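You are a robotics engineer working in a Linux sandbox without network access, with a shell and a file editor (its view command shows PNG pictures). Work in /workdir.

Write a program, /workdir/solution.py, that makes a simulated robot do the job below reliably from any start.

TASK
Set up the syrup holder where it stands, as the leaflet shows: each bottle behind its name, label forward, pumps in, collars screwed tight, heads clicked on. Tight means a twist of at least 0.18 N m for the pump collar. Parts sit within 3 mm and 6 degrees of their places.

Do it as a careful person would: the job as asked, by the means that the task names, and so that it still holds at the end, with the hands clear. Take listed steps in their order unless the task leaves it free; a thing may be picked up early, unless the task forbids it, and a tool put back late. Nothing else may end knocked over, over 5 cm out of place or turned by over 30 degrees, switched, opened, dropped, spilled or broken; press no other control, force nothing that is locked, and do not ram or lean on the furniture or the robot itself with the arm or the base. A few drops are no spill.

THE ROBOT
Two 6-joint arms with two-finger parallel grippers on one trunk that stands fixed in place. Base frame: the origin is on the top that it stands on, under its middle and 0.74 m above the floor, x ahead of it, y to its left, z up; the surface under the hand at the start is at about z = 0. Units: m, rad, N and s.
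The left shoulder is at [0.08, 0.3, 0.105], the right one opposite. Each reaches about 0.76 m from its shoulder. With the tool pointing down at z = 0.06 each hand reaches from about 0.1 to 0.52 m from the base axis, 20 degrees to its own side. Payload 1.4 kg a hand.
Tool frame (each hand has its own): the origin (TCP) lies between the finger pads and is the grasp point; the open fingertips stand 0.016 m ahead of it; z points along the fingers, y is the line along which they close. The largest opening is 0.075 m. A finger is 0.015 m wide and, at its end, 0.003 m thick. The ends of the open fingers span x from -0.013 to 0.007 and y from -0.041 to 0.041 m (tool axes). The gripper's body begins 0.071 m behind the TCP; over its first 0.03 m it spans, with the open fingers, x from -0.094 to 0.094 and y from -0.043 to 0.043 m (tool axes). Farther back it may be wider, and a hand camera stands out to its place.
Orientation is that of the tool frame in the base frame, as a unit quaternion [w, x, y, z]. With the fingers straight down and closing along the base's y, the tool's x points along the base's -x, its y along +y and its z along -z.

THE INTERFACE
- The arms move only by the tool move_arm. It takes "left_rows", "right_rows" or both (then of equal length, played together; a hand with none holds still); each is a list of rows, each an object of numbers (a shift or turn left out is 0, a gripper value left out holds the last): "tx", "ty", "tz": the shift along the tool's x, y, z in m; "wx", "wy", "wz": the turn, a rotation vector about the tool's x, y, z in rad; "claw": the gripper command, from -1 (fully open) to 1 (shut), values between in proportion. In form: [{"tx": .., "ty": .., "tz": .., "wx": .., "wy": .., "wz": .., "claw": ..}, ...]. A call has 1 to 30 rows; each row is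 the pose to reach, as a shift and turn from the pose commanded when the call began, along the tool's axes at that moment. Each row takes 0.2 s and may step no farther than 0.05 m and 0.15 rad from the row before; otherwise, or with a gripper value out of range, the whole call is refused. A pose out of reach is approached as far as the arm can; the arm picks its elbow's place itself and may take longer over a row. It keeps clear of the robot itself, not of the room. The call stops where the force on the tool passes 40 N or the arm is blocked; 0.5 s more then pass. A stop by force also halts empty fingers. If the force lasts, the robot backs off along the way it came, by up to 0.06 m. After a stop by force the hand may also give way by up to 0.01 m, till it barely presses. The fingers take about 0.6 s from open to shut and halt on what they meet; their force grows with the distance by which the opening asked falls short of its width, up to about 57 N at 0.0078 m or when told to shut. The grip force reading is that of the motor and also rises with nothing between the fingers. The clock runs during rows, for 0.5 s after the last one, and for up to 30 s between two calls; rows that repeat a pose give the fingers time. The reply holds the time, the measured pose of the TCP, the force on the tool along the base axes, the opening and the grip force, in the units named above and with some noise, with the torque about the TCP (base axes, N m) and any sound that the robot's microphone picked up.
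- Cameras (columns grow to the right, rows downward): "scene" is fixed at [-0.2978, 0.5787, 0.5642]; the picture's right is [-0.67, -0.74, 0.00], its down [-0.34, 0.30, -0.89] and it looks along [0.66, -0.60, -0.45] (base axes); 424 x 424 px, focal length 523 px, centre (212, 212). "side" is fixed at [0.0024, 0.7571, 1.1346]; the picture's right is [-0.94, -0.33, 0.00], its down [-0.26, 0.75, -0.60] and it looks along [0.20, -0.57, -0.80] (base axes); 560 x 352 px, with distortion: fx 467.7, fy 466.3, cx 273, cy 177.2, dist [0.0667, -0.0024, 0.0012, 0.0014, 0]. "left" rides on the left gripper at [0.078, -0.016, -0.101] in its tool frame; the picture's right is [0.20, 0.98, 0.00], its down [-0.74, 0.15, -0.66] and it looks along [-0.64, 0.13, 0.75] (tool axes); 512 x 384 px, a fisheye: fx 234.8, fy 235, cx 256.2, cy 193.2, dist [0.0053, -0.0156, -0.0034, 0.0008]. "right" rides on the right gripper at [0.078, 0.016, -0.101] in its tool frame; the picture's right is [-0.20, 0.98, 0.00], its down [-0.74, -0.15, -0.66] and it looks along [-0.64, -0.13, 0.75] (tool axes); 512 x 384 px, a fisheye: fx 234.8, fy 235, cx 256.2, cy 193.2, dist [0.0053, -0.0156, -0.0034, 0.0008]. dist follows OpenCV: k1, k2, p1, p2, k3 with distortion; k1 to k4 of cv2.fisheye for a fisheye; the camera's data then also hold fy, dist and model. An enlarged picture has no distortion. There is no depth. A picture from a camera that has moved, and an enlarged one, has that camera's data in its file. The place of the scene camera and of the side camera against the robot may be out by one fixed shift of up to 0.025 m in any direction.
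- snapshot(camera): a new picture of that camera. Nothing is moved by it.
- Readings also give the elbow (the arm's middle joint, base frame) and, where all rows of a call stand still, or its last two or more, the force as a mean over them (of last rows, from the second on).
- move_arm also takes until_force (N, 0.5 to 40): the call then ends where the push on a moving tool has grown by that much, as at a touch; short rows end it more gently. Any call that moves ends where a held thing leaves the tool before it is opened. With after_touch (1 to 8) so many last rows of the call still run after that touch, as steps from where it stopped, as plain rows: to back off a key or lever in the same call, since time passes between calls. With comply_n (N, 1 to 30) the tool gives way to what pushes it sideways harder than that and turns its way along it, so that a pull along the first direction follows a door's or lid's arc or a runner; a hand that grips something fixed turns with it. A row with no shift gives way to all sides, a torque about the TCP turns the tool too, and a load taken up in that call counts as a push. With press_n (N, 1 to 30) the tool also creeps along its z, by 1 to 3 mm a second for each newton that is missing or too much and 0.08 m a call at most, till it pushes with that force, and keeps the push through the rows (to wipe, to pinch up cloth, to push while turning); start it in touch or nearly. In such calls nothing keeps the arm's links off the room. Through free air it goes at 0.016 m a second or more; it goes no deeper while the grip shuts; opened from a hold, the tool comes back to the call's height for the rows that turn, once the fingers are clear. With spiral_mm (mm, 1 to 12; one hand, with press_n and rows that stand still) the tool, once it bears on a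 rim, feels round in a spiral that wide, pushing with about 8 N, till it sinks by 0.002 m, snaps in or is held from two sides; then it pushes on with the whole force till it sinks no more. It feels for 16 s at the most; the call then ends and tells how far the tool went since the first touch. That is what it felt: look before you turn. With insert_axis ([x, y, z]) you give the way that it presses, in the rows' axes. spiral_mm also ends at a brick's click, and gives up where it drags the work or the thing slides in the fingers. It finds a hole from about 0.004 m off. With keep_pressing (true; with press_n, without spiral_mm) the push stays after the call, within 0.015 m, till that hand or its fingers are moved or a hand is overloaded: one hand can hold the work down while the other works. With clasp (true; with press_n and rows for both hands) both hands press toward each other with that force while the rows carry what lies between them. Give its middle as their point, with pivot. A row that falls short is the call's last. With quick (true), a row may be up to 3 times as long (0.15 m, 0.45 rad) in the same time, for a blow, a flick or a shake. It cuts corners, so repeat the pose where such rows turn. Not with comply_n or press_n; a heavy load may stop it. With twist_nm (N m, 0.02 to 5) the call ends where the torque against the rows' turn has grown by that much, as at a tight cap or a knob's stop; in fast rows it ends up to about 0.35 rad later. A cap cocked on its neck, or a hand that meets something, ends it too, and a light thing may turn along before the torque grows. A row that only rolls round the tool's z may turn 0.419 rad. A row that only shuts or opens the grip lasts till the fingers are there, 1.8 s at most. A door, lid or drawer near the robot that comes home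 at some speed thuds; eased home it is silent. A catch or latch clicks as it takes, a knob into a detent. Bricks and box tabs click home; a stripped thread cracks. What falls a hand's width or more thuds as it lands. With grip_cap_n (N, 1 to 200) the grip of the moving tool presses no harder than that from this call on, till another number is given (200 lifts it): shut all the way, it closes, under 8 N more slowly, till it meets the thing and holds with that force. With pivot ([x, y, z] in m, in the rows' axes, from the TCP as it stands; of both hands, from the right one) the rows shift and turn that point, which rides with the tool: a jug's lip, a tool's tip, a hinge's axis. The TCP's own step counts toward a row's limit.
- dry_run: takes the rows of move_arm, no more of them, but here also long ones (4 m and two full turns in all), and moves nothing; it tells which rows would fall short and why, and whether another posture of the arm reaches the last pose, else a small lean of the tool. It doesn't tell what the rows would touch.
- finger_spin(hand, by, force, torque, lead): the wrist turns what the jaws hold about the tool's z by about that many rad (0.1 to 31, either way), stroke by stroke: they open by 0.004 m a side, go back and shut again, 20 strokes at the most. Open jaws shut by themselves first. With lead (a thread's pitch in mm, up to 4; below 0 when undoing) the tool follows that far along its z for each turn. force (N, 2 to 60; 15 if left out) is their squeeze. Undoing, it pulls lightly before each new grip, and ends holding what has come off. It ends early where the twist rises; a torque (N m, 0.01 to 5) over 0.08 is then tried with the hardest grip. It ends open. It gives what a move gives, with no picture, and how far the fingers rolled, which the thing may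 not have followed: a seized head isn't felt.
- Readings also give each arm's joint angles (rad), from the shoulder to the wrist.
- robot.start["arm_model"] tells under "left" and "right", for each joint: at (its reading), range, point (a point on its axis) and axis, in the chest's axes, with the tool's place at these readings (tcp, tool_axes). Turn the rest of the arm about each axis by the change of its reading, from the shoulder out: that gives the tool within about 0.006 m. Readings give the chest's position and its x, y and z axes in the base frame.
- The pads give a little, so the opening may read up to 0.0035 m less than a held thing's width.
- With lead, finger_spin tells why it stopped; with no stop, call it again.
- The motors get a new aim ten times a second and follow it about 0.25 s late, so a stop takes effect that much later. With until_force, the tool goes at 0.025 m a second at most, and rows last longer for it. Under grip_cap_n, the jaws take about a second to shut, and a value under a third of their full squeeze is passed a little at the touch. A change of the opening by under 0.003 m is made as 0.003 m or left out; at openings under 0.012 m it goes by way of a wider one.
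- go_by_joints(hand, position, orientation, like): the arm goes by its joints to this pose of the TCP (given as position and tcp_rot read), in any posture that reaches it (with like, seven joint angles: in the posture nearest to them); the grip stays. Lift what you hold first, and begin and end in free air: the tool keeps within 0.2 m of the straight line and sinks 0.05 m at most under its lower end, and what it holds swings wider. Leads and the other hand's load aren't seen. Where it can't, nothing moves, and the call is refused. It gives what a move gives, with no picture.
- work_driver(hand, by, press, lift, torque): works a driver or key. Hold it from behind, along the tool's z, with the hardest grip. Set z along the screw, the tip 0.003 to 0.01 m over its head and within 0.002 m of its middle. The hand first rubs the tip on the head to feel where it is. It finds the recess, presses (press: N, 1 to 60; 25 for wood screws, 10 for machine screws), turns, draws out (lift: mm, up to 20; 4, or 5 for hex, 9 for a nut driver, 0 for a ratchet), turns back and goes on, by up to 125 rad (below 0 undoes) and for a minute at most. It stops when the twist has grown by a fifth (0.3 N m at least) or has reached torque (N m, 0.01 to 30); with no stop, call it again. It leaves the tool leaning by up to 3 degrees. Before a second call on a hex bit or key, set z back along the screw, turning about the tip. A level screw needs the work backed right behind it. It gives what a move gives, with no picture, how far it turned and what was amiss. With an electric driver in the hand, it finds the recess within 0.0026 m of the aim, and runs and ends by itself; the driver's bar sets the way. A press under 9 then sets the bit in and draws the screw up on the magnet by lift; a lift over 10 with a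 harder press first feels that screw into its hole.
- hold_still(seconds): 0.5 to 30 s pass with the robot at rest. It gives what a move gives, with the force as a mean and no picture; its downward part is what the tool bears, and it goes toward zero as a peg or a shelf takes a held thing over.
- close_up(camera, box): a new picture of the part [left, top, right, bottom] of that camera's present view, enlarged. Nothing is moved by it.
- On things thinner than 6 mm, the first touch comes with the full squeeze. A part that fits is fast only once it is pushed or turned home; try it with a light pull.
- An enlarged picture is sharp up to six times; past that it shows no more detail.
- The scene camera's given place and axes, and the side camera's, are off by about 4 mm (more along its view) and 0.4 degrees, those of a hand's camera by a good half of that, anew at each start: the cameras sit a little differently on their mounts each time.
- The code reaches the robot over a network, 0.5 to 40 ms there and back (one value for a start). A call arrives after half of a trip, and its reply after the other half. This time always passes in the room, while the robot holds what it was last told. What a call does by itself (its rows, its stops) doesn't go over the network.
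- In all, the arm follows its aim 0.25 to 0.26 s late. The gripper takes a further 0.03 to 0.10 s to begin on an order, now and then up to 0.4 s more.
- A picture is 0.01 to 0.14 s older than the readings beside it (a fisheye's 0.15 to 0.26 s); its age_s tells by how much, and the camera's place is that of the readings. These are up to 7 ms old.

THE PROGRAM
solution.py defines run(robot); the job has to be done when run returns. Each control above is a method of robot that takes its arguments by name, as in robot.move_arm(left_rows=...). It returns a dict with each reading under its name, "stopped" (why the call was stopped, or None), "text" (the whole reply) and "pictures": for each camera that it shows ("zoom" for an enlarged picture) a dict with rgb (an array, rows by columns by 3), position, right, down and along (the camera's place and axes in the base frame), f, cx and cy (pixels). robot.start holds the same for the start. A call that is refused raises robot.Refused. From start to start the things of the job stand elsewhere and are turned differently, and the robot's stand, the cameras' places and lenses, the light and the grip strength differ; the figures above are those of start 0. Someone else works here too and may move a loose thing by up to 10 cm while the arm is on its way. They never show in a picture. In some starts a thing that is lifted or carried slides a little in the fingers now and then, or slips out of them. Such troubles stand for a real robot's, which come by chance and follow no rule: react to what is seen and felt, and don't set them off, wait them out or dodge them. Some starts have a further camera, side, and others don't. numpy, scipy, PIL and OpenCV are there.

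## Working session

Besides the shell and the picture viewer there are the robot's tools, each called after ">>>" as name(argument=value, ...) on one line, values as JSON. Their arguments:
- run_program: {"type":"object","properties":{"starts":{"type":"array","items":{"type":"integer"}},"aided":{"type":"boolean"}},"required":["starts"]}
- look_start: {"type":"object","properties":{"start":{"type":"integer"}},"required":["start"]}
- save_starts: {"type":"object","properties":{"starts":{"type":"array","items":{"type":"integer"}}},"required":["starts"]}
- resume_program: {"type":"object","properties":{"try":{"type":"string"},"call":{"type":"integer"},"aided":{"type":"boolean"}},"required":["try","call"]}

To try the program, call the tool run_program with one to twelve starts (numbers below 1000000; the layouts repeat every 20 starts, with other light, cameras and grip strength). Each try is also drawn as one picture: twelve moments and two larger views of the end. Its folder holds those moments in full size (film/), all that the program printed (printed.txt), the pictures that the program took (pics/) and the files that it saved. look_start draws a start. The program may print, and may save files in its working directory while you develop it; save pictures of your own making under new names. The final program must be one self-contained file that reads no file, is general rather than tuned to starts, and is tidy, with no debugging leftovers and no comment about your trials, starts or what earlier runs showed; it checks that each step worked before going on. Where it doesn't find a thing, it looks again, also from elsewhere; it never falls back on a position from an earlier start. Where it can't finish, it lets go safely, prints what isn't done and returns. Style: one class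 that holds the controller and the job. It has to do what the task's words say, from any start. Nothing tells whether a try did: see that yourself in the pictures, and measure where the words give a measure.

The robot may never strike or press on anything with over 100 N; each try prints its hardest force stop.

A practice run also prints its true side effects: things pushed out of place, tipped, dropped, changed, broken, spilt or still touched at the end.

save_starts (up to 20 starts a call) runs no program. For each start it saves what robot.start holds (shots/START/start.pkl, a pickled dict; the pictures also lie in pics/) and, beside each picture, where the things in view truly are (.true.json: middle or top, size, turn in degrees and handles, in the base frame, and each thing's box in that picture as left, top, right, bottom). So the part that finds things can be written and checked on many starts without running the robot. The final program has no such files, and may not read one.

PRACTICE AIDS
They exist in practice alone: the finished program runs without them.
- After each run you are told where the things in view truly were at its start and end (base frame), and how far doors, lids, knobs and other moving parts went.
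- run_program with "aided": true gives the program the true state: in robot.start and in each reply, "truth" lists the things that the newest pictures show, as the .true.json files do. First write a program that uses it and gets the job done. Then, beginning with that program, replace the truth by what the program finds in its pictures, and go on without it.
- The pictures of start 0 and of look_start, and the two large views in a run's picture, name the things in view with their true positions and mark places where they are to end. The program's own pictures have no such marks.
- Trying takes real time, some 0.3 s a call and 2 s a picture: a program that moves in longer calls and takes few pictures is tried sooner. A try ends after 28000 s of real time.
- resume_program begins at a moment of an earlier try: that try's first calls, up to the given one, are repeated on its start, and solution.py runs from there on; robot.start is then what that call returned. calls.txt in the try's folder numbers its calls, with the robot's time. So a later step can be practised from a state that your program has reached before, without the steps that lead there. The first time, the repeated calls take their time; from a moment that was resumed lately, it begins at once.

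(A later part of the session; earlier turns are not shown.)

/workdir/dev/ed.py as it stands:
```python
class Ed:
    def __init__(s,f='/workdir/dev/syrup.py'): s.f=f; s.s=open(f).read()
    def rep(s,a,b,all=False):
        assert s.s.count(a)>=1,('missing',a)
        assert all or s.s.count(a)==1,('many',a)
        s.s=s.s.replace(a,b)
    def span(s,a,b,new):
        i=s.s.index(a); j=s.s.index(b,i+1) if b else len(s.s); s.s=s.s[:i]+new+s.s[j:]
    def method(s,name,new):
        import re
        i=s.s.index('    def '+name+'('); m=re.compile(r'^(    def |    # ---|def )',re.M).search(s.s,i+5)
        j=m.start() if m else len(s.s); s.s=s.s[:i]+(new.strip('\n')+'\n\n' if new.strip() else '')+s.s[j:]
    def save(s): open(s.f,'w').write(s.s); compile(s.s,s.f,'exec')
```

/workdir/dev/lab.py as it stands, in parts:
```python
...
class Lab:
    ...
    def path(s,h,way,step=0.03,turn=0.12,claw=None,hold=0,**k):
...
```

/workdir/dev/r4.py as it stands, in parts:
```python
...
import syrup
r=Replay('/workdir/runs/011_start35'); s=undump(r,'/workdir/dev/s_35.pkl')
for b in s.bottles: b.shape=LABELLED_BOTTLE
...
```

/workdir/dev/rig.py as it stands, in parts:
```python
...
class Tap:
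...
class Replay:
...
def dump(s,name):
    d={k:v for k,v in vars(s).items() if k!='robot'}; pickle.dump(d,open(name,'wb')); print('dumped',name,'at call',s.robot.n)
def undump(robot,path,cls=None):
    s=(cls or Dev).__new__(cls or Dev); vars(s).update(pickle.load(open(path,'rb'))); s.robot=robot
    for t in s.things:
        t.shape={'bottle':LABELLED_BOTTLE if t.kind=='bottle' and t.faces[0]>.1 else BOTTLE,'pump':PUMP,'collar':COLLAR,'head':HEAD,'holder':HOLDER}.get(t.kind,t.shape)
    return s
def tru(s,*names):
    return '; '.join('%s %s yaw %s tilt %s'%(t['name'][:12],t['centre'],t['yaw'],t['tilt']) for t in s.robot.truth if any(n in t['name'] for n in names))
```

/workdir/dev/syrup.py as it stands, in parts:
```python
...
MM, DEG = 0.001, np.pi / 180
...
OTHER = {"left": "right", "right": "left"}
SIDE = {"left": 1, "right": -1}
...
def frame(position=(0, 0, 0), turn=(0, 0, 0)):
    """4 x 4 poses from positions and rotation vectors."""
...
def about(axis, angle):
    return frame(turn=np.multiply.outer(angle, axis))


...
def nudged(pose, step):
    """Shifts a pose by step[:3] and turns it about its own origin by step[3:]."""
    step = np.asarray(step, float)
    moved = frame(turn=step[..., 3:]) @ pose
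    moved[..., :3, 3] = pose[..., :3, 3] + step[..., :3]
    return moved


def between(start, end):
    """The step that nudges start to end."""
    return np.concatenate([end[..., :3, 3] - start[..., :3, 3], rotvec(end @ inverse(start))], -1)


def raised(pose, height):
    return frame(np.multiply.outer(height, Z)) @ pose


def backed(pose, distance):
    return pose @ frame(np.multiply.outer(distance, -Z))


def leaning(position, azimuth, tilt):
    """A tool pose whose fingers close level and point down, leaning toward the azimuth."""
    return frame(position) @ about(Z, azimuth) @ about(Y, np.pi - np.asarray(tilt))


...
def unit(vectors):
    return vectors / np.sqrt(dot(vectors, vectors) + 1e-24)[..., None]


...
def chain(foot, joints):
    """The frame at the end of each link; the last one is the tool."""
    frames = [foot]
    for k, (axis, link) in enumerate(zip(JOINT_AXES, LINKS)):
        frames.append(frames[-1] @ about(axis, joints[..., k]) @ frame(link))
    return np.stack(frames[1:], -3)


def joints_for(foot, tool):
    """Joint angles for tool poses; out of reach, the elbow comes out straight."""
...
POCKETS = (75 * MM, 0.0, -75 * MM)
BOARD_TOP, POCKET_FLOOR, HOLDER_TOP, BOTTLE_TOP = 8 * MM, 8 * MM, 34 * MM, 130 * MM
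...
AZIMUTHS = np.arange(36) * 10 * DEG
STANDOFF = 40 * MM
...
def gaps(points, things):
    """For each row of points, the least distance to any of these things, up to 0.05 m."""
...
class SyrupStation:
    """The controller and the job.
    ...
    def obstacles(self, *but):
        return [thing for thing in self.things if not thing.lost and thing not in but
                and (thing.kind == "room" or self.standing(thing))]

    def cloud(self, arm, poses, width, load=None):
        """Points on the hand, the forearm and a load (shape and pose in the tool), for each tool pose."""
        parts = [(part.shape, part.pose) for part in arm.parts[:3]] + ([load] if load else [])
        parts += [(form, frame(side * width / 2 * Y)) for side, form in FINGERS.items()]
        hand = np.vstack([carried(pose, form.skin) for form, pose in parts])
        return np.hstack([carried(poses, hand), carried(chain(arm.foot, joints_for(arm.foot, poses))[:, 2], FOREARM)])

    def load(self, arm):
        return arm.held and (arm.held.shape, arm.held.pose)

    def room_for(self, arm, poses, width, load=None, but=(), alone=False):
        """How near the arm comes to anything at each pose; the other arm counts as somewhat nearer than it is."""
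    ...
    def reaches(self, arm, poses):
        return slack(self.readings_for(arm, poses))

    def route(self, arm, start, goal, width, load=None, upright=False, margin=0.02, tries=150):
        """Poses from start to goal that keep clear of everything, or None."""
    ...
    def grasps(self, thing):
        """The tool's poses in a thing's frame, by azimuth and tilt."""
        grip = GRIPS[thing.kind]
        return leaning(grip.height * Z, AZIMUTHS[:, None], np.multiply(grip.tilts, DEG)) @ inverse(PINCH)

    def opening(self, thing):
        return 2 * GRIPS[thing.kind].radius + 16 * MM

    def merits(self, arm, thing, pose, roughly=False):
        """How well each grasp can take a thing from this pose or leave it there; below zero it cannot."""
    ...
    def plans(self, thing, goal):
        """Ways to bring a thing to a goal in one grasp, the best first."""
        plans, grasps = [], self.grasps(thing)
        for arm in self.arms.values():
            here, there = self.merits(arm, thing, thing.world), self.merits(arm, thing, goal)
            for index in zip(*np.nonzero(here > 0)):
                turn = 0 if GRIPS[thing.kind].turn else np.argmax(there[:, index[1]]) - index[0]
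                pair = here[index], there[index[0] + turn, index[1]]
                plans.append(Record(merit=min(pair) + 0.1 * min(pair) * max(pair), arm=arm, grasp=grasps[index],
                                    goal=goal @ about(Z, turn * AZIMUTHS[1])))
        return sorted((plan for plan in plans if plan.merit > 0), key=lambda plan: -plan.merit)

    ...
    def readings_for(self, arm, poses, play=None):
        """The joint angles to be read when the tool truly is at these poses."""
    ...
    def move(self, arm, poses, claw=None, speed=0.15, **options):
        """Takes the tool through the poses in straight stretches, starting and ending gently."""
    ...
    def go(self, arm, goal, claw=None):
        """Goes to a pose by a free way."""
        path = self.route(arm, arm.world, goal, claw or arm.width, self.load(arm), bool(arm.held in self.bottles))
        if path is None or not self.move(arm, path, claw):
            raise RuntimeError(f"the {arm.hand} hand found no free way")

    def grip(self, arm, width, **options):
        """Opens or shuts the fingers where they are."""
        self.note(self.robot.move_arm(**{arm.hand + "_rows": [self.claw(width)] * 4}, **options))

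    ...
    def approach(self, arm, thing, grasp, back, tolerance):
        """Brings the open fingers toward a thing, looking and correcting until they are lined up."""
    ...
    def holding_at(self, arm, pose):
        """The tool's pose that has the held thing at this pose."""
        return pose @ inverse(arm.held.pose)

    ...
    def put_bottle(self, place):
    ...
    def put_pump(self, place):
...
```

>>> resume_program(try="runs/010_start35", call=42, aided=true)

```text
start 35: the program ran to its end; ended at 215 s after 74 calls; force stops 0; side effects: none; picture: runs/013_start35/film.png
truly, at the start (base frame, m): vanilla syrup bottle middle [0.42, 0.102, 0.073], turned -90.0 degrees; syrup pump middle [0.425, -0.062, 0.094], turned -90.0 degrees; caramel syrup bottle middle [0.42, 0.014, 0.073], turned -90.0 degrees; syrup pump middle [0.425, -0.127, 0.094], turned -90.0 degrees; mint syrup bottle middle [0.434, 0.192, 0.073], turned 83.0 degrees; syrup pump middle [0.425, -0.192, 0.094], turned -90.0 degrees; pump collar middle [0.223, 0.185, 0.017], turned 90.0 degrees; pump head middle [0.22, -0.186, 0.019], turned 0.0 degrees; pump collar middle [0.291, 0.185, 0.017], turned 90.0 degrees; pump head middle [0.282, -0.186, 0.019], turned 0.0 degrees; pump collar middle [0.353, 0.185, 0.017], turned 90.0 degrees; pump head middle [0.344, -0.186, 0.019], turned 0.0 degrees; syrup leaflet middle [0.551, -0.466, 0.133], turned -88.0 degrees; small drying board middle [0.335, 0.0, 0.067], turned -90.0 degrees; syrup holder middle [0.265, 0.0, 0.025], turned -90.0 degrees; yellow bar cloth middle [0.321, 0.699, 0.023], its own corners [[0.331, 0.802, 0.012], [0.331, 0.694, 0.005], [0.335, 0.575, 0.038], [0.234, 0.734, 0.005]], 33%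 lying open
truly, at the end (base frame, m): vanilla syrup bottle middle [0.266, 0.076, 0.081], turned -90.0 degrees; syrup pump middle [0.425, -0.062, 0.094], turned -90.0 degrees; caramel syrup bottle middle [0.265, 0.0, 0.081], turned -90.0 degrees; syrup pump middle [0.425, -0.127, 0.094], turned -90.0 degrees; mint syrup bottle middle [0.438, 0.193, 0.073], turned -31.0 degrees; syrup pump middle [0.425, -0.192, 0.094], turned -90.0 degrees; pump collar middle [0.223, 0.185, 0.017], turned 90.0 degrees; pump head middle [0.22, -0.186, 0.019], turned 0.0 degrees; pump collar middle [0.291, 0.185, 0.017], turned 90.0 degrees; pump head middle [0.282, -0.186, 0.019], turned 0.0 degrees; pump collar middle [0.353, 0.185, 0.017], turned 90.0 degrees; pump head middle [0.344, -0.186, 0.019], turned 0.0 degrees; small drying board middle [0.335, 0.0, 0.067], turned -90.0 degrees; syrup holder middle [0.265, 0.0, 0.025], turned -90.0 degrees
0.2] F [-1. -3. -2.] w 75.0
  move 55 l by [154.1 163.9 -18.5] 82° off [-1.5 -2.1  2.1] [-1.3 -0.6 -0.3] F [-1.  0. -2.] w 43.1
  look 56 l W ok min 124:0.69
  look 57 l Z ok min 124:0.80
  move 58 l by [ 18.5  11.  -19.2] 1° off [-0.6  1.5  3.2] [ 0.3 -0.2  0.5] F [-1. -0.  0.] w 43.1
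  look 59 l Z ok min 124:0.89
  move 60 l by [  8.5   5.2 -13.3] 1° off [ 0.9  0.5 -0.7] [ 0.1 -0.1  0.1] F [-6.  5. -2.] w 43.1
  look 61 l Z ok min 124:0.88
  move 63 l by [ 0.  0. 49.] 0° off [ -4.1  -1.  -13.6] [ 0.5  3.2 -0. ] F [-3.  1. -5.] w 26.2
  look 64 l Z ok min 124:0.77 held(413.3 197.9 42.9 | 3.1 0.3 173.8)
  move 65 l by [ 7.8 15.8 -9.8] 113° off [1.2 4.  1.6] [ 1.1 -0.   0.8] F [-0. -1. -4.] w 26.2
  look 66 l W ok pum 72:0.43 pum 32:0.38 min 113:0.59 held(425.9 204.8 31.3 | -0.2 -1.1 61.9)
  look 67 l Z ok min 124:0.65 held(425.8 205.2 31.1 | 0.0 -1.4 61.9)
  move 68 l by [ -0.7  -1.8 -10.9] 2° off [ 0.3 -0.5 -0.4] [ 0.2  0.4 -0.1] F [ 2. -1. -2.] w 26.2
  look 69 l Z ok min 124:0.67 held(423.7 199.9 18.8 | 0.5 -0.5 61.0)
  look 70 r Z ok min 74:0.91 held(423.3 200.9 19.7 | 0.7 -0.4 61.0)
  move 71 l by [  0.5   0.6 -18.6] 1° off [ 1.1 -0.5  8.7] [-0.5 -0.6 -0.1] F [ 0. -0.  2.] w 26.2
  move 73 l by [-11.1  25.9  28.4] 0° off [ 0.9 -1.7 -2.3] [-1.   0.1 -0.4] F [ 0. -0. -1.] w 43.3
  look 74 l Z ok min 124:0.71
Traceback (most recent call last):
  File "solution.py", line 8, in run
    s.focus=[p.bottle]; print('== bottle',s.put_bottle(p),r.n,tru(s,p.bottle.name))
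                                          ~~~~~~~~~~~~^^^
  File "/workdir/dev/syrup.py", line 1076, in put_bottle
    arm, seat = self.fetch(bottle, lambda: self.holder.world @ pocket)
                ~~~~~~~~~~^^^^^^^^^^^^^^^^^^^^^^^^^^^^^^^^^^^^^^^^^^^^
  File "/workdir/dev/syrup.py", line 1056, in fetch
    self.pick(thing, plans[0])
    ~~~~~~~~~^^^^^^^^^^^^^^^^^
  File "/workdir/dev/syrup.py", line 955, in pick
    self.watch(self.arms[OTHER[arm.hand]], plan.goal[:3, 3],
    ~~~~~~~~~~^^^^^^^^^^^^^^^^^^^^^^^^^^^^^^^^^^^^^^^^^^^^^^
  File "/workdir/dev/syrup.py", line 876, in watch
    raise RuntimeError(f"there is no room for the {arm.hand} hand to stand by")
RuntimeError: there is no room for the right hand to stand by
calls 74 real time 109, in calls 85
.
.
.
.
.
```

```bash
cd /workdir/dev; cat > e1.py <<'EOF'
from ed import Ed
e=Ed()
e.method("watch",'''
    def watch(self, arm, spot, busy):
        """Takes the idle hand to where it sees a spot between its fingers, clear of the other hand's poses."""
        other, side = self.arms[OTHER[arm.hand]], SIDE[arm.hand]
        tree = cKDTree(self.cloud(other, np.array(busy), 0.06).reshape(-1, 3)[::5])
        x, y, aside = np.reshape(np.meshgrid(np.arange(0.14, 0.42, 0.035), np.arange(0.02, 0.48, 0.035), (0, 0.6)), (3, -1))
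        places = np.c_[x, side * y, np.full(len(x), 0.225)]
        way = (spot - places) * (1, 1, 0)
        poses = leaning(places, np.arctan2(way[:, 1], way[:, 0]) + side * (aside - 0.15), 30 * DEG)
        alike = unit(way) @ unit((spot - (busy[-1] @ other.camera.pose)[:3, 3]) * (1, 1, 0))
        cost = (np.linalg.norm(way, axis=1) + 0.15 * alike ** 2 + 0.15 * aside
                - 0.04 * (abs(between(arm.world, poses)).max(1) < 0.03))
        for pose in poses[np.argsort(cost + (self.reaches(arm, poses) < 0.1))]:
            if (tree.query(self.cloud(arm, pose[None], 0.075)[0, ::3])[0].min() > 0.06
                    and self.room_for(arm, pose[None], 0.075, alone=True)[0] > 0.025):
                return self.go(arm, pose, 0.075)
        raise RuntimeError(f"there is no room for the {arm.hand} hand to stand by")
''')
e.save()
EOF
python e1.py; grep -v "^  look" ../runs/013_start35/printed.txt | head -32 | cut -c1-150
```

```text
  move 1 l by [73.3 49.1  3.6] 11° off [-3.1 -0.6  1.4] [ 0.  -0.  -0.2] F [-2. -1. -2.] w 75.0
  move 2 r by [155.2 298.  -57.7] 15° off [-4.2 -1.3 -1.5] [0.1 0.2 0.2] F [-3. -4. -3.] w 42.9
  move 5 r by [ 21.8  12.6 -19.5] 1° off [-2.5 -1.4 -1.5] [-0.1 -0.  -0.2] F [-6. -7. -3.] w 42.9
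  move 7 r by [ 5.1 -0.3  1.3] 0° off [1.5 1.8 1.4] [0.2 0.  0.2] F [-3. -2. -2.] w 42.9
  move 9 r by [  5.8   4.7 -12.5] 0° off [ 0.9 -0.5  0. ] [-0.1  0.2 -0.2] F [-9. -9. -4.] w 42.9
  move 12 r by [ 0.  0. 49.] 0° off [ -5.1  -6.7 -21.4] [-3.1  2.7  0.1] F [-3. -3. -4.] w 27.2
  move 14 r by [-147.4  -24.6   28.5] 4° off [ 2.  -1.  -8.5] [-1.  -0.1  0.5] F [ 2.  3. -1.] w 27.2
  move 17 r by [-1.6  0.8 -6.7] 1° off [-1.1 -0.3 -1. ] [-0.4  0.2 -0.1] F [ 2.  3. -2.] w 27.2
  move 20 r by [-0.3 -0.8  1.6] 1° off [-0.7 -0.6  0.7] [ 0.1 -0.1 -0.1] F [ 1.  3. -3.] w 27.2
  move 23 r by [  0.8   0.4 -20.4] 0° off [0.  0.1 1.2] [ 0.2 -0.2 -0.2] F [ 1.  1. -2.] w 27.2
  move 26 r by [  0.3  -0.9 -20.1] 0° off [0.7 0.3 5.4] [ 0.2 -0.4  0.4] F [0. 3. 1.] w 27.2
  move 28 r by [-20.9 -19.6  27.9] 0° off [2.6 2.5 0.6] [ 0.9 -0.4 -0.3] F [ 0.  0. -1.] w 43.1
== bottle True 29 vanilla syru [0.266, 0.076, 0.081] yaw -90.0 tilt 0
  move 30 r by [ -45.5 -247.5   42.1] 21° off [-0.9  1.5  3.6] [ 0.5 -0.7 -0.4] F [0. 1. 1.] w 75.0
  move 31 l by [ 105.  -236.   -50.7] 18° off [0.3 2.1 1.5] [-0.2 -0.1  0.2] F [-2.  4. -1.] w 42.9
  move 34 l by [  7.9  -9.6 -25.9] 1° off [ 0.1 -0.2  2. ] [-0.5  0.  -0.1] F [ 6. -3.  4.] w 42.9
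  move 36 l by [  5.6  -4.  -13.8] 0° off [ 1.  -0.5 -0. ] [-0.2 -0.  -0.1] F [-0.  1.  2.] w 42.9
  move 39 l by [ 0.  0. 49.] 0° off [ -3.3   1.3 -12.8] [ 1.6  2.4 -0. ] F [-4.  3. -7.] w 27.2
  move 41 l by [-148.   -24.6   16.6] 3° off [ 0.9  1.6 -6.9] [0.9 0.2 0.3] F [ 2. -2. -2.] w 27.2
  move 44 l by [-3.5  3.3 -4.2] 1° off [-0.5  0.7  0.2] [ 0.  -0.1 -0.5] F [ 3. -2. -1.] w 27.2
  move 47 l by [  0.4  -0.4 -19.6] 0° off [-0.4  0.6  0.5] [ 0.   0.2 -0.1] F [ 2. -2. -2.] w 27.2
  move 50 l by [  1.1  -0.2 -18.8] 0° off [-1.1 -0.1  5.7] [-0.2 -0.3  0.1] F [ 2. -3.  4.] w 27.2
  move 52 l by [-15.2  12.1  35. ] 0° off [ 1.9 -0.1 -0.3] [-0.5 -0.7  0.4] F [ 2. -0. -0.] w 43.1
== bottle True 53 caramel syru [0.265, 0.0, 0.081] yaw -90.0 tilt 0
  move 54 r by [142.  121.1  -4. ] 1° off [ 1.2 -6.1 -2. ] [-0.2  0.1  0.2] F [-1. -3. -2.] w 75.0
  move 55 l by [154.1 163.9 -18.5] 82° off [-1.5 -2.1  2.1] [-1.3 -0.6 -0.3] F [-1.  0. -2.] w 43.1
  move 58 l by [ 18.5  11.  -19.2] 1° off [-0.6  1.5  3.2] [ 0.3 -0.2  0.5] F [-1. -0.  0.] w 43.1
  move 60 l by [  8.5   5.2 -13.3] 1° off [ 0.9  0.5 -0.7] [ 0.1 -0.1  0.1] F [-6.  5. -2.] w 43.1
  move 63 l by [ 0.  0. 49.] 0° off [ -4.1  -1.  -13.6] [ 0.5  3.2 -0. ] F [-3.  1. -5.] w 26.2
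  move 65 l by [ 7.8 15.8 -9.8] 113° off [1.2 4.  1.6] [ 1.1 -0.   0.8] F [-0. -1. -4.] w 26.2
  move 68 l by [ -0.7  -1.8 -10.9] 2° off [ 0.3 -0.5 -0.4] [ 0.2  0.4 -0.1] F [ 2. -1. -2.] w 26.2
  move 71 l by [  0.5   0.6 -18.6] 1° off [ 1.1 -0.5  8.7] [-0.5 -0.6 -0.1] F [ 0. -0.  2.] w 26.2
```

```bash
cd /workdir/dev; python - <<'EOF'
from ed import Ed
e=Ed()
e.rep("""                plans.append(Record(merit=min(pair) + 0.1 * min(pair) * max(pair), arm=arm, grasp=grasps[index],
                                    goal=goal @ about(Z, turn * AZIMUTHS[1])))
        return sorted((plan for plan in plans if plan.merit > 0), key=lambda plan: -plan.merit)""",
"""                if min(pair) > 0:
                    plans.append(Record(merit=min(pair) * (1 + 0.1 * max(pair)) - stretch, arm=arm, grasp=grasps[index],
                                        goal=goal @ about(Z, turn * AZIMUTHS[1])))
        return sorted(plans, key=lambda plan: -plan.merit)""")
e.rep("""self.merits(arm, thing, goal)
            for index""","""self.merits(arm, thing, goal)
            stretch = sum(np.linalg.norm((pose - arm.foot)[:2, 3]) for pose in (thing.world, goal))
            for index""")
e.save()
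e=Ed('/workdir/dev/rig.py')
e.rep("pickle.dump(d,open(name,'wb')); print('dumped',name,'at call',s.robot.n)","d['base']=getattr(s,'base',42)+s.robot.n; pickle.dump(d,open(name,'wb')); print('dumped',name,'at call',d['base'])")
e.save()
EOF
cat > ../solution.py <<'EOF'
import sys; sys.path.insert(0,'/workdir/dev')
from rig import *
def run(robot):
    r=Tap(robot); s=undump(r,'/workdir/dev/s_35.pkl'); s.keep=s.loud=True
    try:
        s.places=[Record(y=y,bottle=b,pump=p,collar=c,head=h) for y,b,p,c,h in zip(POCKETS,s.bottles,s.pumps,s.collars,s.heads)]
        for p in s.places:
            s.focus=[p.bottle]; print('== bottle',s.put_bottle(p),r.n,tru(s,p.bottle.name))
        dump(s,'/workdir/dev/b_35.pkl')
        for p in s.places:
            s.focus=[p.bottle,p.pump]; print('== pump',s.put_pump(p),r.n,tru(s,'syrup pump'))
        dump(s,'/workdir/dev/p_35.pkl')
    except Exception: traceback.print_exc()
    finally: r.save()
EOF
```

```text
(no output)
```

>>> resume_program(try="runs/010_start35", call=42, aided=true)

```text
start 35: the program ran to its end; ended at 169 s after 41 calls; force stops 0; side effects: syrup bottle1 is still touched; picture: runs/014_start35/film.png
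truly, at the start (base frame, m): vanilla syrup bottle middle [0.42, 0.102, 0.073], turned -90.0 degrees; syrup pump middle [0.425, -0.062, 0.094], turned -90.0 degrees; caramel syrup bottle middle [0.42, 0.014, 0.073], turned -90.0 degrees; syrup pump middle [0.425, -0.127, 0.094], turned -90.0 degrees; mint syrup bottle middle [0.434, 0.192, 0.073], turned 83.0 degrees; syrup pump middle [0.425, -0.192, 0.094], turned -90.0 degrees; pump collar middle [0.223, 0.185, 0.017], turned 90.0 degrees; pump head middle [0.22, -0.186, 0.019], turned 0.0 degrees; pump collar middle [0.291, 0.185, 0.017], turned 90.0 degrees; pump head middle [0.282, -0.186, 0.019], turned 0.0 degrees; pump collar middle [0.353, 0.185, 0.017], turned 90.0 degrees; pump head middle [0.344, -0.186, 0.019], turned 0.0 degrees; syrup leaflet middle [0.551, -0.466, 0.133], turned -88.0 degrees; small drying board middle [0.335, 0.0, 0.067], turned -90.0 degrees; syrup holder middle [0.265, 0.0, 0.025], turned -90.0 degrees; yellow bar cloth middle [0.321, 0.699, 0.023], its own corners [[0.331, 0.802, 0.012], [0.331, 0.694, 0.005], [0.335, 0.575, 0.038], [0.234, 0.734, 0.005]], 33% lying open
truly, at the end (base frame, m): vanilla syrup bottle middle [0.265, 0.074, 0.081], turned -90.0 degrees; syrup pump middle [0.425, -0.062, 0.094], turned -90.0 degrees; caramel syrup bottle middle [0.412, 0.02, 0.11], turned -90.0 degrees; syrup pump middle [0.425, -0.127, 0.094], turned -90.0 degrees; mint syrup bottle middle [0.434, 0.192, 0.073], turned 83.0 degrees; syrup pump middle [0.425, -0.192, 0.094], turned -90.0 degrees; pump collar middle [0.223, 0.185, 0.017], turned 90.0 degrees; pump head middle [0.22, -0.186, 0.019], turned 0.0 degrees; pump collar middle [0.291, 0.185, 0.017], turned 90.0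 degrees; pump head middle [0.282, -0.186, 0.019], turned 0.0 degrees; pump collar middle [0.353, 0.185, 0.017], turned 90.0 degrees; pump head middle [0.344, -0.186, 0.019], turned 0.0 degrees; small drying board middle [0.335, 0.0, 0.067], turned -90.0 degrees; syrup holder middle [0.265, 0.0, 0.025], turned -90.0 degrees
15 l by [-1.7  0.2 -8.9] 1° off [0.8 0.7 0.1] [ 0.2 -0.3  0.1] F [ 3. -1. -2.] w 27.2
  look 16 l Z ok van 167:0.77 held(252.9 74.6 50.1 | 0.0 -0.4 2.1)
  look 17 r Z ok van 174:0.72 held(253.6 76.0 49.0 | -0.1 -0.3 2.1)
  move 18 l by [ -0.3   0.1 -19.1] 0° off [ 1.  -0.   0.8] [ 0.2 -0.2  0.3] F [ 1. -0. -1.] w 27.2
  look 19 l Z ok van 133:0.80 held(253.1 75.2 31.2 | 0.0 -0.2 1.9)
  look 20 r Z ok van 136:0.74 held(253.3 75.2 30.7 | -0.1 -0.1 1.9)
  move 21 l by [ -0.    0.5 -19.7] 0° off [-0.1 -0.   5.3] [-0.2 -0.4 -0.2] F [ 0. -2.  3.] w 27.2
  move 23 l by [-14.1  11.9  35.5] 0° off [ 1.8 -1.5  0.6] [-0.9 -0.6 -0.1] F [ 1.  0. -2.] w 43.1
  look 24 l Z ok van 134:0.81
== bottle True 24 vanilla syru [0.265, 0.074, 0.081] yaw -90.0 tilt 0
  move 25 r by [  5.  -68.2   2. ] 2° off [1.6 2.9 0.1] [ 0.7 -0.4 -0.2] F [-1.  1.  1.] w 75.0
  move 26 l by [151.5 -52.3 -10.3] 3° off [-3.  -0.1  3.7] [-0.7 -1.1  0. ] F [ 1. -2.  0.] w 43.1
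  look 27 l W ok car 172:0.73
  look 28 l Z ok car 172:0.72
  move 29 l by [ 11.4  -9.1 -27.6] 2° off [-0.1  0.9 -0.1] [ 0.3  0.8 -0.1] F [-2.  1. -2.] w 43.1
  look 30 l Z ok car 172:0.72
  move 31 l by [  4.8  -4.9 -13.8] 1° off [1.5 0.3 2.5] [-0.2 -0.   0.1] F [0. 1. 2.] w 43.1
  look 32 l Z ok car 172:0.75
  move 33 l by [-1.3 -0.6 -2.5] 0° off [ 1.2  1.  -5.2] [0.2 0.2 0.1] F [ 2. -0.  1.] w 43.1
  look 34 l Z ok car 170:0.77
  move 35 l by [-1.1 -0.8  5. ] 0° off [-0.4 -0.4 -3.4] [ 0.1  0.1 -0.1] F [ 0.  1. -1.] w 43.1
  look 36 l Z ok car 170:0.74
  move 37 l by [0.9 0.4 4.2] 0° off [-0.  -1.5  4.7] [-0.1 -0.3 -0.3] F [ 1.  1. -0.] w 43.1
  look 38 l Z ok car 172:0.76
  move 40 l by [ 0.  0. 49.] 0° off [ -4.8   3.5 -12. ] [1.6 2.4 0. ] F [-1.  2. -5.] w 27.2
  look 41 l Z ok car 172:0.78 held(397.0 29.4 48.5 | 2.0 -1.8 1.6)
Traceback (most recent call last):
  File "solution.py", line 8, in run
    s.focus=[p.bottle]; print('== bottle',s.put_bottle(p),r.n,tru(s,p.bottle.name))
                                          ~~~~~~~~~~~~^^^
  File "/workdir/dev/syrup.py", line 1082, in put_bottle
    self.carry(arm, raised(seat(), 48 * MM))
    ~~~~~~~~~~^^^^^^^^^^^^^^^^^^^^^^^^^^^^^^
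  File "/workdir/dev/syrup.py", line 990, in carry
    self.go(arm, self.holding_at(arm, pose))
    ~~~~~~~^^^^^^^^^^^^^^^^^^^^^^^^^^^^^^^^^
  File "/workdir/dev/syrup.py", line 931, in go
    raise RuntimeError(f"the {arm.hand} hand found no free way")
RuntimeError: the left hand found no free way
calls 41 real time 59, in calls 42
```

```bash
cd /workdir/dev; export OMP_NUM_THREADS=1 OPENBLAS_NUM_THREADS=1; cat > a3.py <<'EOF'
from rig import *
from scipy.optimize import minimize
def rd(r,h):
    w,*v=r[h+'_tcp_rot']; return frame(r[h+'_position'],Rotation.from_quat([*v,w]).as_rotvec())
seqs=[]
for runs in (['010_start35','011_start35'],['010_start35','013_start35'],['010_start35','014_start35'],['012_start35']):
  for h in ('left','right'):
    foot=frame((.08-.02,SIDE[h]*.3,.105)); C=None; S=[]
    for run in runs:
        st,log=pickle.load(open('/workdir/runs/'+run+'/log.pkl','rb'))
        if C is None: C=rd(st,h); foot=SyrupStation(Record(start=st)).arms[h].foot; w0=.075
        for nm,k,r in log:
            if h+'_rows' in k:
                rows=[C@frame([w.get(x,0) for x in('tx','ty','tz')],[w.get(x,0) for x in('wx','wy','wz')]) for w in k[h+'_rows']]
                q=joints_for(foot,np.array([C]+rows)); step=np.linalg.norm(between(C,rows[-1])[:3]); C=rows[-1]
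                qr=joints_for(foot,rd(r,h)); J=np.array([between(chain(foot,qr)[-1],chain(foot,qr+1e-4*e)[-1])[:3]/1e-4 for e in np.eye(6)]).T
                w=r[h+'_gripper_width']; loaded=w<.03
                reset=loaded!=(w0<.03) or (S and S[-1]['grip']) or (loaded and r[h+'_contact_force'][2]>0 and between(q0C,C)[2]<-.009)
                S.append(dict(q=q,e=qr-q[-1],J=J,step=step,reset=reset,grip=loaded and w0>.03,loaded=loaded)); w0=w; q0C=C
    if S: seqs.append(S)
def run(p,show=False):
    g,d,w=p; out=[]
    for S in seqs:
        m=np.zeros(6); s=np.zeros(6); skip=False
        for x in S:
            for c in np.diff(x['q'],axis=0): s=np.clip(s+c/(abs(w)*DEG),-1,1)
            err=x['e']+d*DEG*s-m
            gg=1 if x['reset'] or skip else g+(1-g)*min(1,x['step']/.2)
            if not x['reset'] and not skip and 1e-5<x['step']<.035: out.append(np.r_[x['J']@err/MM,x['loaded']])
            skip=x['reset'] and not x['grip'] and False
            m=m+gg*err
    out=np.array(out); out=out[abs(out[:,2])<9]
    if show: print(np.round(p,2),len(out),'rms free',np.sqrt((out[out[:,3]==0,:3]**2).mean(0)).round(2),'loaded',np.sqrt((out[out[:,3]==1,:3]**2).mean(0)).round(2))
    return np.sqrt((out[:,:3]**2*(1,1,.3)).sum(1)).mean()
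run((1,0,.3),True)
for g in (1,.7,.5,.3):
    for d in (0,.1,.2,.3):
        for w in (.3,1):
            if d or w==1: print('%.2f'%run((g,d,w)),end=' ')
    print(' g',g)
o=minimize(run,(.5,.2,.5),method='Nelder-Mead'); run(o.x,True)
EOF
python a3.py; cat > r6.py <<'EOF'
from rig import *
r=Replay('/workdir/runs/014_start35'); s=undump(r,'/workdir/dev/s_35.pkl')
s.places=[Record(y=y,bottle=b,pump=p,collar=c,head=h) for y,b,p,c,h in zip(POCKETS,s.bottles,s.pumps,s.collars,s.heads)]
try:
    for p in s.places: s.put_bottle(p)
except RuntimeError as x: print(x)
dump(s,'/tmp/f.pkl')
EOF
python r6.py; cat > r7.py <<'EOF'
from rig import *
s=undump(None,'/tmp/f.pkl'); arm=s.arms['left']; b=arm.held
goal=s.holding_at(arm,raised(s.holder.world@frame((0,0,POCKET_FLOOR)),.048))
path=nudged(arm.world,np.outer(np.linspace(0,1,9),between(arm.world,goal)))
print(s.reaches(arm,path)); pts=s.cloud(arm,path,arm.width,s.load(arm))
print('all',(s.room_for(arm,path,arm.width,s.load(arm))/MM).round())
for t in s.obstacles():
    g=gaps(pts,[t])
    if g.min()<.025: print(t.name,(g/MM).round())
EOF
python r7.py
```

```text
[1.  0.  0.3] 71 rms free [0.8  0.7  1.52] loaded [0.68 1.6  2.12]
1.24 1.07 1.14 1.07 1.11 1.24 1.14  g 1
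1.27 1.07 1.17 1.04 1.13 1.23 1.17  g 0.7
1.31 1.09 1.21 1.07 1.18 1.27 1.23  g 0.5
1.36 1.13 1.26 1.12 1.24 1.34 1.32  g 0.3
[0.77 0.16 0.33] 71 rms free [0.57 0.63 1.22] loaded [0.73 1.58 1.57]
the left hand found no free way
dumped /tmp/f.pkl at call 83
[0.3591 0.3895 0.4125 0.4296 0.4416 0.4492 0.4529 0.453  0.4497]
all [25. 22. 21. 23. 16. 16. 18. 20. 22.]
holder [50. 50. 46. 29. 16. 16. 18. 20. 22.]
rack [25. 22. 21. 23. 39. 50. 50. 50. 50.]
vanilla [50. 50. 50. 43. 28. 19. 18. 21. 24.]
```

```bash
cd /workdir/dev; python - <<'EOF'
from ed import Ed
e=Ed()
e.rep("def route(self, arm, start, goal, width, load=None, upright=False, margin=0.02, tries=150):","def route(self, arm, start, goal, width, load=None, upright=False):")
e.rep("for attempt in range(tries):","for margin, attempt in itertools.product((0.02, 0.014, 0.008), range(40)):")
e.rep("""        aims = chain(arm.foot, self.readings_for(arm, path, np.array(plays[1:])))[:, -1]
""","""        plays = np.array(plays)
        aims = chain(arm.foot, self.readings_for(arm, path, plays[1:]) + JOINT_LAG * (plays[1:] - plays[0]))[:, -1]
""")
e.rep("LINK_MASSES = ","JOINT_LAG = 0.15 * DEG  # by which friction keeps a joint behind its command\nLINK_MASSES = ")
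e.rep("off * (1, 1, 0.7, 0.03, 0.03, 0.03)","off * (1, 1, 0.45, 0.03, 0.03, 0.03)")
e.rep("self.approach(arm, thing, grasp, 0, 1.8 * MM)","self.approach(arm, thing, grasp, 0, 2 * MM)")
e.save()
EOF
```

```text
(no output)
```

>>> resume_program(try="runs/010_start35", call=42, aided=true)

```text
start 35: the program ran to its end; ended at 185 s after 51 calls; force stops 0; side effects: none; picture: runs/015_start35/film.png
truly, at the start (base frame, m): vanilla syrup bottle middle [0.42, 0.102, 0.073], turned -90.0 degrees; syrup pump middle [0.425, -0.062, 0.094], turned -90.0 degrees; caramel syrup bottle middle [0.42, 0.014, 0.073], turned -90.0 degrees; syrup pump middle [0.425, -0.127, 0.094], turned -90.0 degrees; mint syrup bottle middle [0.434, 0.192, 0.073], turned 83.0 degrees; syrup pump middle [0.425, -0.192, 0.094], turned -90.0 degrees; pump collar middle [0.223, 0.185, 0.017], turned 90.0 degrees; pump head middle [0.22, -0.186, 0.019], turned 0.0 degrees; pump collar middle [0.291, 0.185, 0.017], turned 90.0 degrees; pump head middle [0.282, -0.186, 0.019], turned 0.0 degrees; pump collar middle [0.353, 0.185, 0.017], turned 90.0 degrees; pump head middle [0.344, -0.186, 0.019], turned 0.0 degrees; syrup leaflet middle [0.551, -0.466, 0.133], turned -88.0 degrees; small drying board middle [0.335, 0.0, 0.067], turned -90.0 degrees; syrup holder middle [0.265, 0.0, 0.025], turned -90.0 degrees; yellow bar cloth middle [0.321, 0.699, 0.023], its own corners [[0.331, 0.802, 0.012], [0.331, 0.694, 0.005], [0.335, 0.575, 0.038], [0.234, 0.734, 0.005]], 33% lying open
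truly, at the end (base frame, m): vanilla syrup bottle middle [0.264, 0.074, 0.081], turned -90.0 degrees; syrup pump middle [0.425, -0.062, 0.094], turned -90.0 degrees; caramel syrup bottle middle [0.266, -0.001, 0.081], turned -90.0 degrees; syrup pump middle [0.425, -0.127, 0.094], turned -90.0 degrees; mint syrup bottle middle [0.434, 0.192, 0.073], turned 83.0 degrees; syrup pump middle [0.425, -0.192, 0.094], turned -90.0 degrees; pump collar middle [0.223, 0.185, 0.017], turned 90.0 degrees; pump head middle [0.22, -0.186, 0.019], turned 0.0 degrees; pump collar middle [0.291, 0.185, 0.017], turned 90.0 degrees; pump head middle [0.282, -0.186, 0.019], turned 0.0 degrees; pump collar middle [0.353, 0.185, 0.017], turned 90.0 degrees; pump head middle [0.344, -0.186, 0.019], turned 0.0 degrees; syrup holder middle [0.265, 0.0, 0.025], turned -90.0 degrees; small drying board middle [0.335, 0.0, 0.067], turned -90.0 degrees
] 0° off [-0.7 -0.2  0.2] [ 0.1 -0.2  0.1] F [-0.  1.  1.] w 43.1
  look 35 l Z ok car 172:0.79
  move 37 l by [ 0.  0. 49.] 0° off [ -3.4   3.3 -12.9] [2.  2.7 0.4] F [-4.  1. -6.] w 27.2
  look 38 l Z ok car 168:0.74 held(398.7 30.4 45.8 | 2.5 -2.4 1.8)
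  move 39 l by [-148.6  -23.    17.7] 3° off [ 2.1  1.8 -4.9] [ 0.4 -0.1  0. ] F [ 1. -2. -1.] w 26.8
  look 40 l W ok car 168:0.45 held(259.7 3.0 57.8 | 0.1 -0.4 1.7)
  look 41 l Z ok pum 31:0.42 car 169:0.76 held(259.9 3.0 57.6 | -0.0 -0.6 6.9)
  move 42 l by [-2.9  0.3 -8. ] 5° off [-2.1  1.3 -1. ] [ 0.2 -0.3  0.1] F [-0. -1. -3.] w 26.8
  look 43 l Z ok car 169:0.79 held(255.2 3.1 49.5 | -0.3 -0.2 1.7)
  look 44 r Z ok car 174:0.86 held(257.1 2.5 47.8 | -0.3 -0.2 1.9)
  move 45 l by [  1.2  -0.1 -18.1] 0° off [0.5 0.4 0.1] [ 0.3 -0.1 -0. ] F [-1. -2. -1.] w 26.8
  look 46 l Z ok car 135:0.75 held(258.1 3.3 29.9 | -0.3 -0.3 1.6)
  look 47 r Z ok car 135:0.87 held(258.4 3.1 29.7 | -0.4 -0.2 1.7)
  move 48 l by [  0.1  -0.3 -18.8] 0° off [ 0.4 -0.5  5.3] [-0.3 -0.2 -0.2] F [ 1. -2.  0.] w 26.8
  move 50 l by [-13.5  13.4  35.2] 0° off [ 2.  -1.4  0.8] [-0.6 -0.3  0.2] F [ 1.  0. -1.] w 43.9
  look 51 l Z ok car 134:0.72
== bottle True 51 caramel syru [0.266, -0.001, 0.081] yaw -90.0 tilt 0
Traceback (most recent call last):
  File "solution.py", line 8, in run
    s.focus=[p.bottle]; print('== bottle',s.put_bottle(p),r.n,tru(s,p.bottle.name))
                                          ~~~~~~~~~~~~^^^
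  File "/workdir/dev/syrup.py", line 1082, in put_bottle
    arm, seat = self.fetch(bottle, lambda: self.holder.world @ pocket)
                ~~~~~~~~~~^^^^^^^^^^^^^^^^^^^^^^^^^^^^^^^^^^^^^^^^^^^^
  File "/workdir/dev/syrup.py", line 1068, in fetch
    self.pick(thing, plan)
    ~~~~~~~~~^^^^^^^^^^^^^
  File "/workdir/dev/syrup.py", line 961, in pick
    self.watch(self.arms[OTHER[arm.hand]], plan.goal[:3, 3],
    ~~~~~~~~~~^^^^^^^^^^^^^^^^^^^^^^^^^^^^^^^^^^^^^^^^^^^^^^
  File "/workdir/dev/syrup.py", line 882, in watch
    return self.go(arm, pose, 0.075)
           ~~~~~~~^^^^^^^^^^^^^^^^^^
  File "/workdir/dev/syrup.py", line 933, in go
    raise RuntimeError(f"the {arm.hand} hand found no free way")
RuntimeError: the right hand found no free way
calls 51 real time 94, in calls 64
```

```bash
cd /workdir/dev; python - <<'EOF'
from ed import Ed
e=Ed()
e.rep("""        tree = cKDTree(self.cloud(other, np.array(busy), 0.06).reshape(-1, 3)[::5])
        x, y""","""        tree = cKDTree(self.cloud(other, np.array([other.world, *busy]), 0.06).reshape(-1, 3)[::5])
        x, y""")
e.rep("""                return self.go(arm, pose, 0.075)
""","""                path = self.route(arm, pose, 0.075)
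                if path is not None:
                    return self.travel(arm, path, 0.075)
""")
e.rep("def route(self, arm, start, goal, width, load=None, upright=False):","def route(self, arm, goal, width):")
e.rep('''"""Poses from start to goal that keep clear of everything, or None."""
''','''"""Poses to a goal that keep clear of everything, or None. A bottle stays upright."""
        start, load, upright = arm.world, self.load(arm), arm.held in self.bottles
''')
e.method("go",'''
    def travel(self, arm, poses, claw=None, speed=0.15):
        """A move that is to meet nothing."""
        if not self.move(arm, poses, claw, speed):
            raise RuntimeError(f"the {arm.hand} hand was stopped: {self.reply['stopped']}")

    def go(self, arm, goal, claw=None):
        """Goes to a pose by a free way; the other hand makes way where it is needed."""
        other, width = self.arms[OTHER[arm.hand]], claw or arm.width
        crowded = self.apart(arm, goal[None], width, self.load(arm))[0] < 0.045
        path = None if crowded else self.route(arm, goal, width)
        if path is None:
            self.watch(other, goal[:3, 3], nudged(arm.world, np.outer((0.3, 0.6, 1), between(arm.world, goal))))
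            path = self.route(arm, goal, width)
        if path is None:
            raise RuntimeError(f"the {arm.hand} hand found no free way")
        self.travel(arm, path, claw)
''')
e.method("room_for",'''
    def room_for(self, arm, poses, width, load=None, but=()):
        """How near the arm comes to anything that stands on the table, at each pose."""
        points = self.cloud(arm, poses, width, load)
        return np.minimum(gaps(points, self.obstacles(*but)), points[..., 2].min(1))

    def apart(self, arm, poses, width, load=None, others=()):
        """How near the arm comes at each pose to the other arm, as it stands or at one of the other poses."""
        other = self.arms[OTHER[arm.hand]]
        tree = cKDTree(self.cloud(other, np.array([other.world, *others]), other.width, self.load(other))[:, ::4].reshape(-1, 3))
        return tree.query(self.cloud(arm, poses, width, load)[:, ::3], distance_upper_bound=0.08)[0].min(1)
''')
e.rep(", but=(thing, self.board), alone=True)",", but=(thing, self.board))")
e.rep("""        ends = np.array([start, goal])
        end_room = self.room_for(arm, ends, width, load)
""","""
        def room(poses):
            return np.minimum(self.room_for(arm, poses, width, load), self.apart(arm, poses, width, load) - 0.02)

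        ends = np.array([start, goal])
        end_room = room(ends)
""")
e.rep("(self.room_for(arm, path[k::4], width, load) > needed[k::4])","(room(path[k::4]) > needed[k::4])")
e.rep("""        tree = cKDTree(self.cloud(other, np.array([other.world, *busy]), 0.06).reshape(-1, 3)[::5])
""","")
e.span("        for pose in poses[np.argsort(cost","                path = self.route(arm, pose","""        poses = poses[np.argsort(cost)]
        poses = poses[self.reaches(arm, poses) > 0.1]
        for pose in poses[self.apart(arm, poses, 0.075, others=busy) > 0.06]:
            if self.room_for(arm, pose[None], 0.075)[0] > 0.025:
""")
e.rep("""        self.watch(self.arms[OTHER[arm.hand]], plan.goal[:3, 3],
                   [thing.world @ plan.grasp, plan.goal @ plan.grasp, raised(plan.goal @ plan.grasp, grip.lift)])
        self.go(arm, backed(thing.world @ plan.grasp, STANDOFF), self.opening(thing))
""","""        ends = np.array([thing.world, plan.goal]) @ plan.grasp
        self.go(arm, backed(ends[0], STANDOFF), self.opening(thing))
        self.watch(self.arms[OTHER[arm.hand]], plan.goal[:3, 3], [*raised(ends, grip.lift), *ends])
""")
e.save()
EOF
```

```text
(no output)
```

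>>> resume_program(try="runs/010_start35", call=42, aided=true)

```text
start 35: the program ran to its end; ended at 226 s after 79 calls; force stops 0; side effects: none; picture: runs/016_start35/film.png
truly, at the start (base frame, m): vanilla syrup bottle middle [0.42, 0.102, 0.073], turned -90.0 degrees; syrup pump middle [0.425, -0.062, 0.094], turned -90.0 degrees; caramel syrup bottle middle [0.42, 0.014, 0.073], turned -90.0 degrees; syrup pump middle [0.425, -0.127, 0.094], turned -90.0 degrees; mint syrup bottle middle [0.434, 0.192, 0.073], turned 83.0 degrees; syrup pump middle [0.425, -0.192, 0.094], turned -90.0 degrees; pump collar middle [0.223, 0.185, 0.017], turned 90.0 degrees; pump head middle [0.22, -0.186, 0.019], turned 0.0 degrees; pump collar middle [0.291, 0.185, 0.017], turned 90.0 degrees; pump head middle [0.282, -0.186, 0.019], turned 0.0 degrees; pump collar middle [0.353, 0.185, 0.017], turned 90.0 degrees; pump head middle [0.344, -0.186, 0.019], turned 0.0 degrees; syrup leaflet middle [0.551, -0.466, 0.133], turned -88.0 degrees; small drying board middle [0.335, 0.0, 0.067], turned -90.0 degrees; syrup holder middle [0.265, 0.0, 0.025], turned -90.0 degrees; yellow bar cloth middle [0.321, 0.699, 0.023], its own corners [[0.331, 0.802, 0.012], [0.331, 0.694, 0.005], [0.335, 0.575, 0.038], [0.234, 0.734, 0.005]], 33% lying open
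truly, at the end (base frame, m): vanilla syrup bottle middle [0.265, 0.074, 0.081], turned -90.0 degrees; syrup pump middle [0.425, -0.062, 0.094], turned -90.0 degrees; caramel syrup bottle middle [0.265, -0.001, 0.081], turned -90.0 degrees; syrup pump middle [0.425, -0.127, 0.094], turned -90.0 degrees; mint syrup bottle middle [0.436, 0.192, 0.073], turned -30.0 degrees; syrup pump middle [0.425, -0.192, 0.094], turned -90.0 degrees; pump collar middle [0.223, 0.185, 0.017], turned 90.0 degrees; pump head middle [0.22, -0.186, 0.019], turned 0.0 degrees; pump collar middle [0.291, 0.185, 0.017], turned 90.0 degrees; pump head middle [0.282, -0.186, 0.019], turned 0.0 degrees; pump collar middle [0.353, 0.185, 0.017], turned 90.0 degrees; pump head middle [0.344, -0.186, 0.019], turned 0.0 degrees; syrup holder middle [0.265, 0.0, 0.025], turned -90.0 degrees; small drying board middle [0.335, 0.0, 0.067], turned -90.0 degrees
.081] yaw -90.0 tilt 0
  move 58 l by [151.8 161.3 -19.7] 85° off [-2.8  2.4 -1.2] [-0.2  0.1  0.1] F [ 0. -2. -1.] w 43.1
  move 59 r by [103.9 136.8   1.3] 3° off [ 0.6 -0.6 -0.2] [ 0.1 -0.  -0.4] F [1. 0. 2.] w 75.0
  look 60 l W ok min 124:0.69
  look 61 l Z ok min 124:0.74
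  move 62 l by [ 19.8   8.  -17.8] 0° off [2.  0.5 2.2] [ 0.  -0.1  0. ] F [ 0. -2.  3.] w 43.1
  look 63 l Z ok min 125:0.85
  move 64 l by [  6.4   7.8 -12.3] 0° off [ 0.3 -1.2  1.4] [-0.2 -0.2 -0.3] F [-1. -0.  0.] w 43.1
  look 65 l Z ok min 124:0.86
  move 67 l by [ 0.  0. 49.] 0° off [ -4.2  -1.5 -10.4] [-0.1  2.7 -0.1] F [-2.  1. -5.] w 26.2
  look 68 l Z ok min 124:0.73 held(412.9 199.3 45.5 | 2.6 -0.1 175.3)
  move 69 l by [  8.   15.9 -12.2] 114° off [ 0.   4.5 -1.4] [1.4 0.3 1. ] F [-2. -1. -3.] w 26.2
  look 70 l W ok min 118:0.59 held(422.1 205.2 28.8 | 0.3 -1.9 62.1)
  look 71 l Z ok min 124:0.68 held(421.8 206.3 28.7 | 0.6 -2.5 61.9)
  move 72 l by [ 0.8 -2.4 -8.6] 3° off [ 1.3  0.6 -0.8] [ 0.1 -0.   0.1] F [ 1. -2. -4.] w 26.2
  look 73 l Z ok min 124:0.65 held(425.1 197.8 17.1 | 0.0 -0.1 61.5)
  look 74 r Z ok min 126:0.76 held(424.8 199.1 18.3 | 0.1 -0.0 61.7)
  move 75 l by [ -0.7  -0.2 -17. ] 0° off [ 0.8 -0.   7.4] [-0.3 -0.4  0. ] F [ 2. -0.  1.] w 26.2
  move 77 l by [-11.   25.2  29.1] 0° off [ 0.5 -4.4  2.6] [-1.2 -1.2 -0.9] F [6. 2. 3.] w 43.3
  look 78 l Z ok min 125:0.73
  move 79 l by [-11.9 -26.7   6.2] 62° off [2.4 1.2 4.6] [ 0.1 -0.1  0. ] F [ 3. -1.  3.] w 43.3
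Traceback (most recent call last):
  File "solution.py", line 8, in run
    s.focus=[p.bottle]; print('== bottle',s.put_bottle(p),r.n,tru(s,p.bottle.name))
                                          ~~~~~~~~~~~~^^^
  File "/workdir/dev/syrup.py", line 1101, in put_bottle
    arm, seat = self.fetch(bottle, lambda: self.holder.world @ pocket)
                ~~~~~~~~~~^^^^^^^^^^^^^^^^^^^^^^^^^^^^^^^^^^^^^^^^^^^^
  File "/workdir/dev/syrup.py", line 1081, in fetch
    self.pick(thing, plans[0])
    ~~~~~~~~~^^^^^^^^^^^^^^^^^
  File "/workdir/dev/syrup.py", line 982, in pick
    self.watch(self.arms[OTHER[arm.hand]], plan.goal[:3, 3], [*raised(ends, grip.lift), *ends])
    ~~~~~~~~~~^^^^^^^^^^^^^^^^^^^^^^^^^^^^^^^^^^^^^^^^^^^^^^^^^^^^^^^^^^^^^^^^^^^^^^^^^^^^^^^^^
  File "/workdir/dev/syrup.py", line 891, in watch
    raise RuntimeError(f"there is no room for the {arm.hand} hand to stand by")
RuntimeError: there is no room for the right hand to stand by
calls 79 real time 131, in calls 98
```

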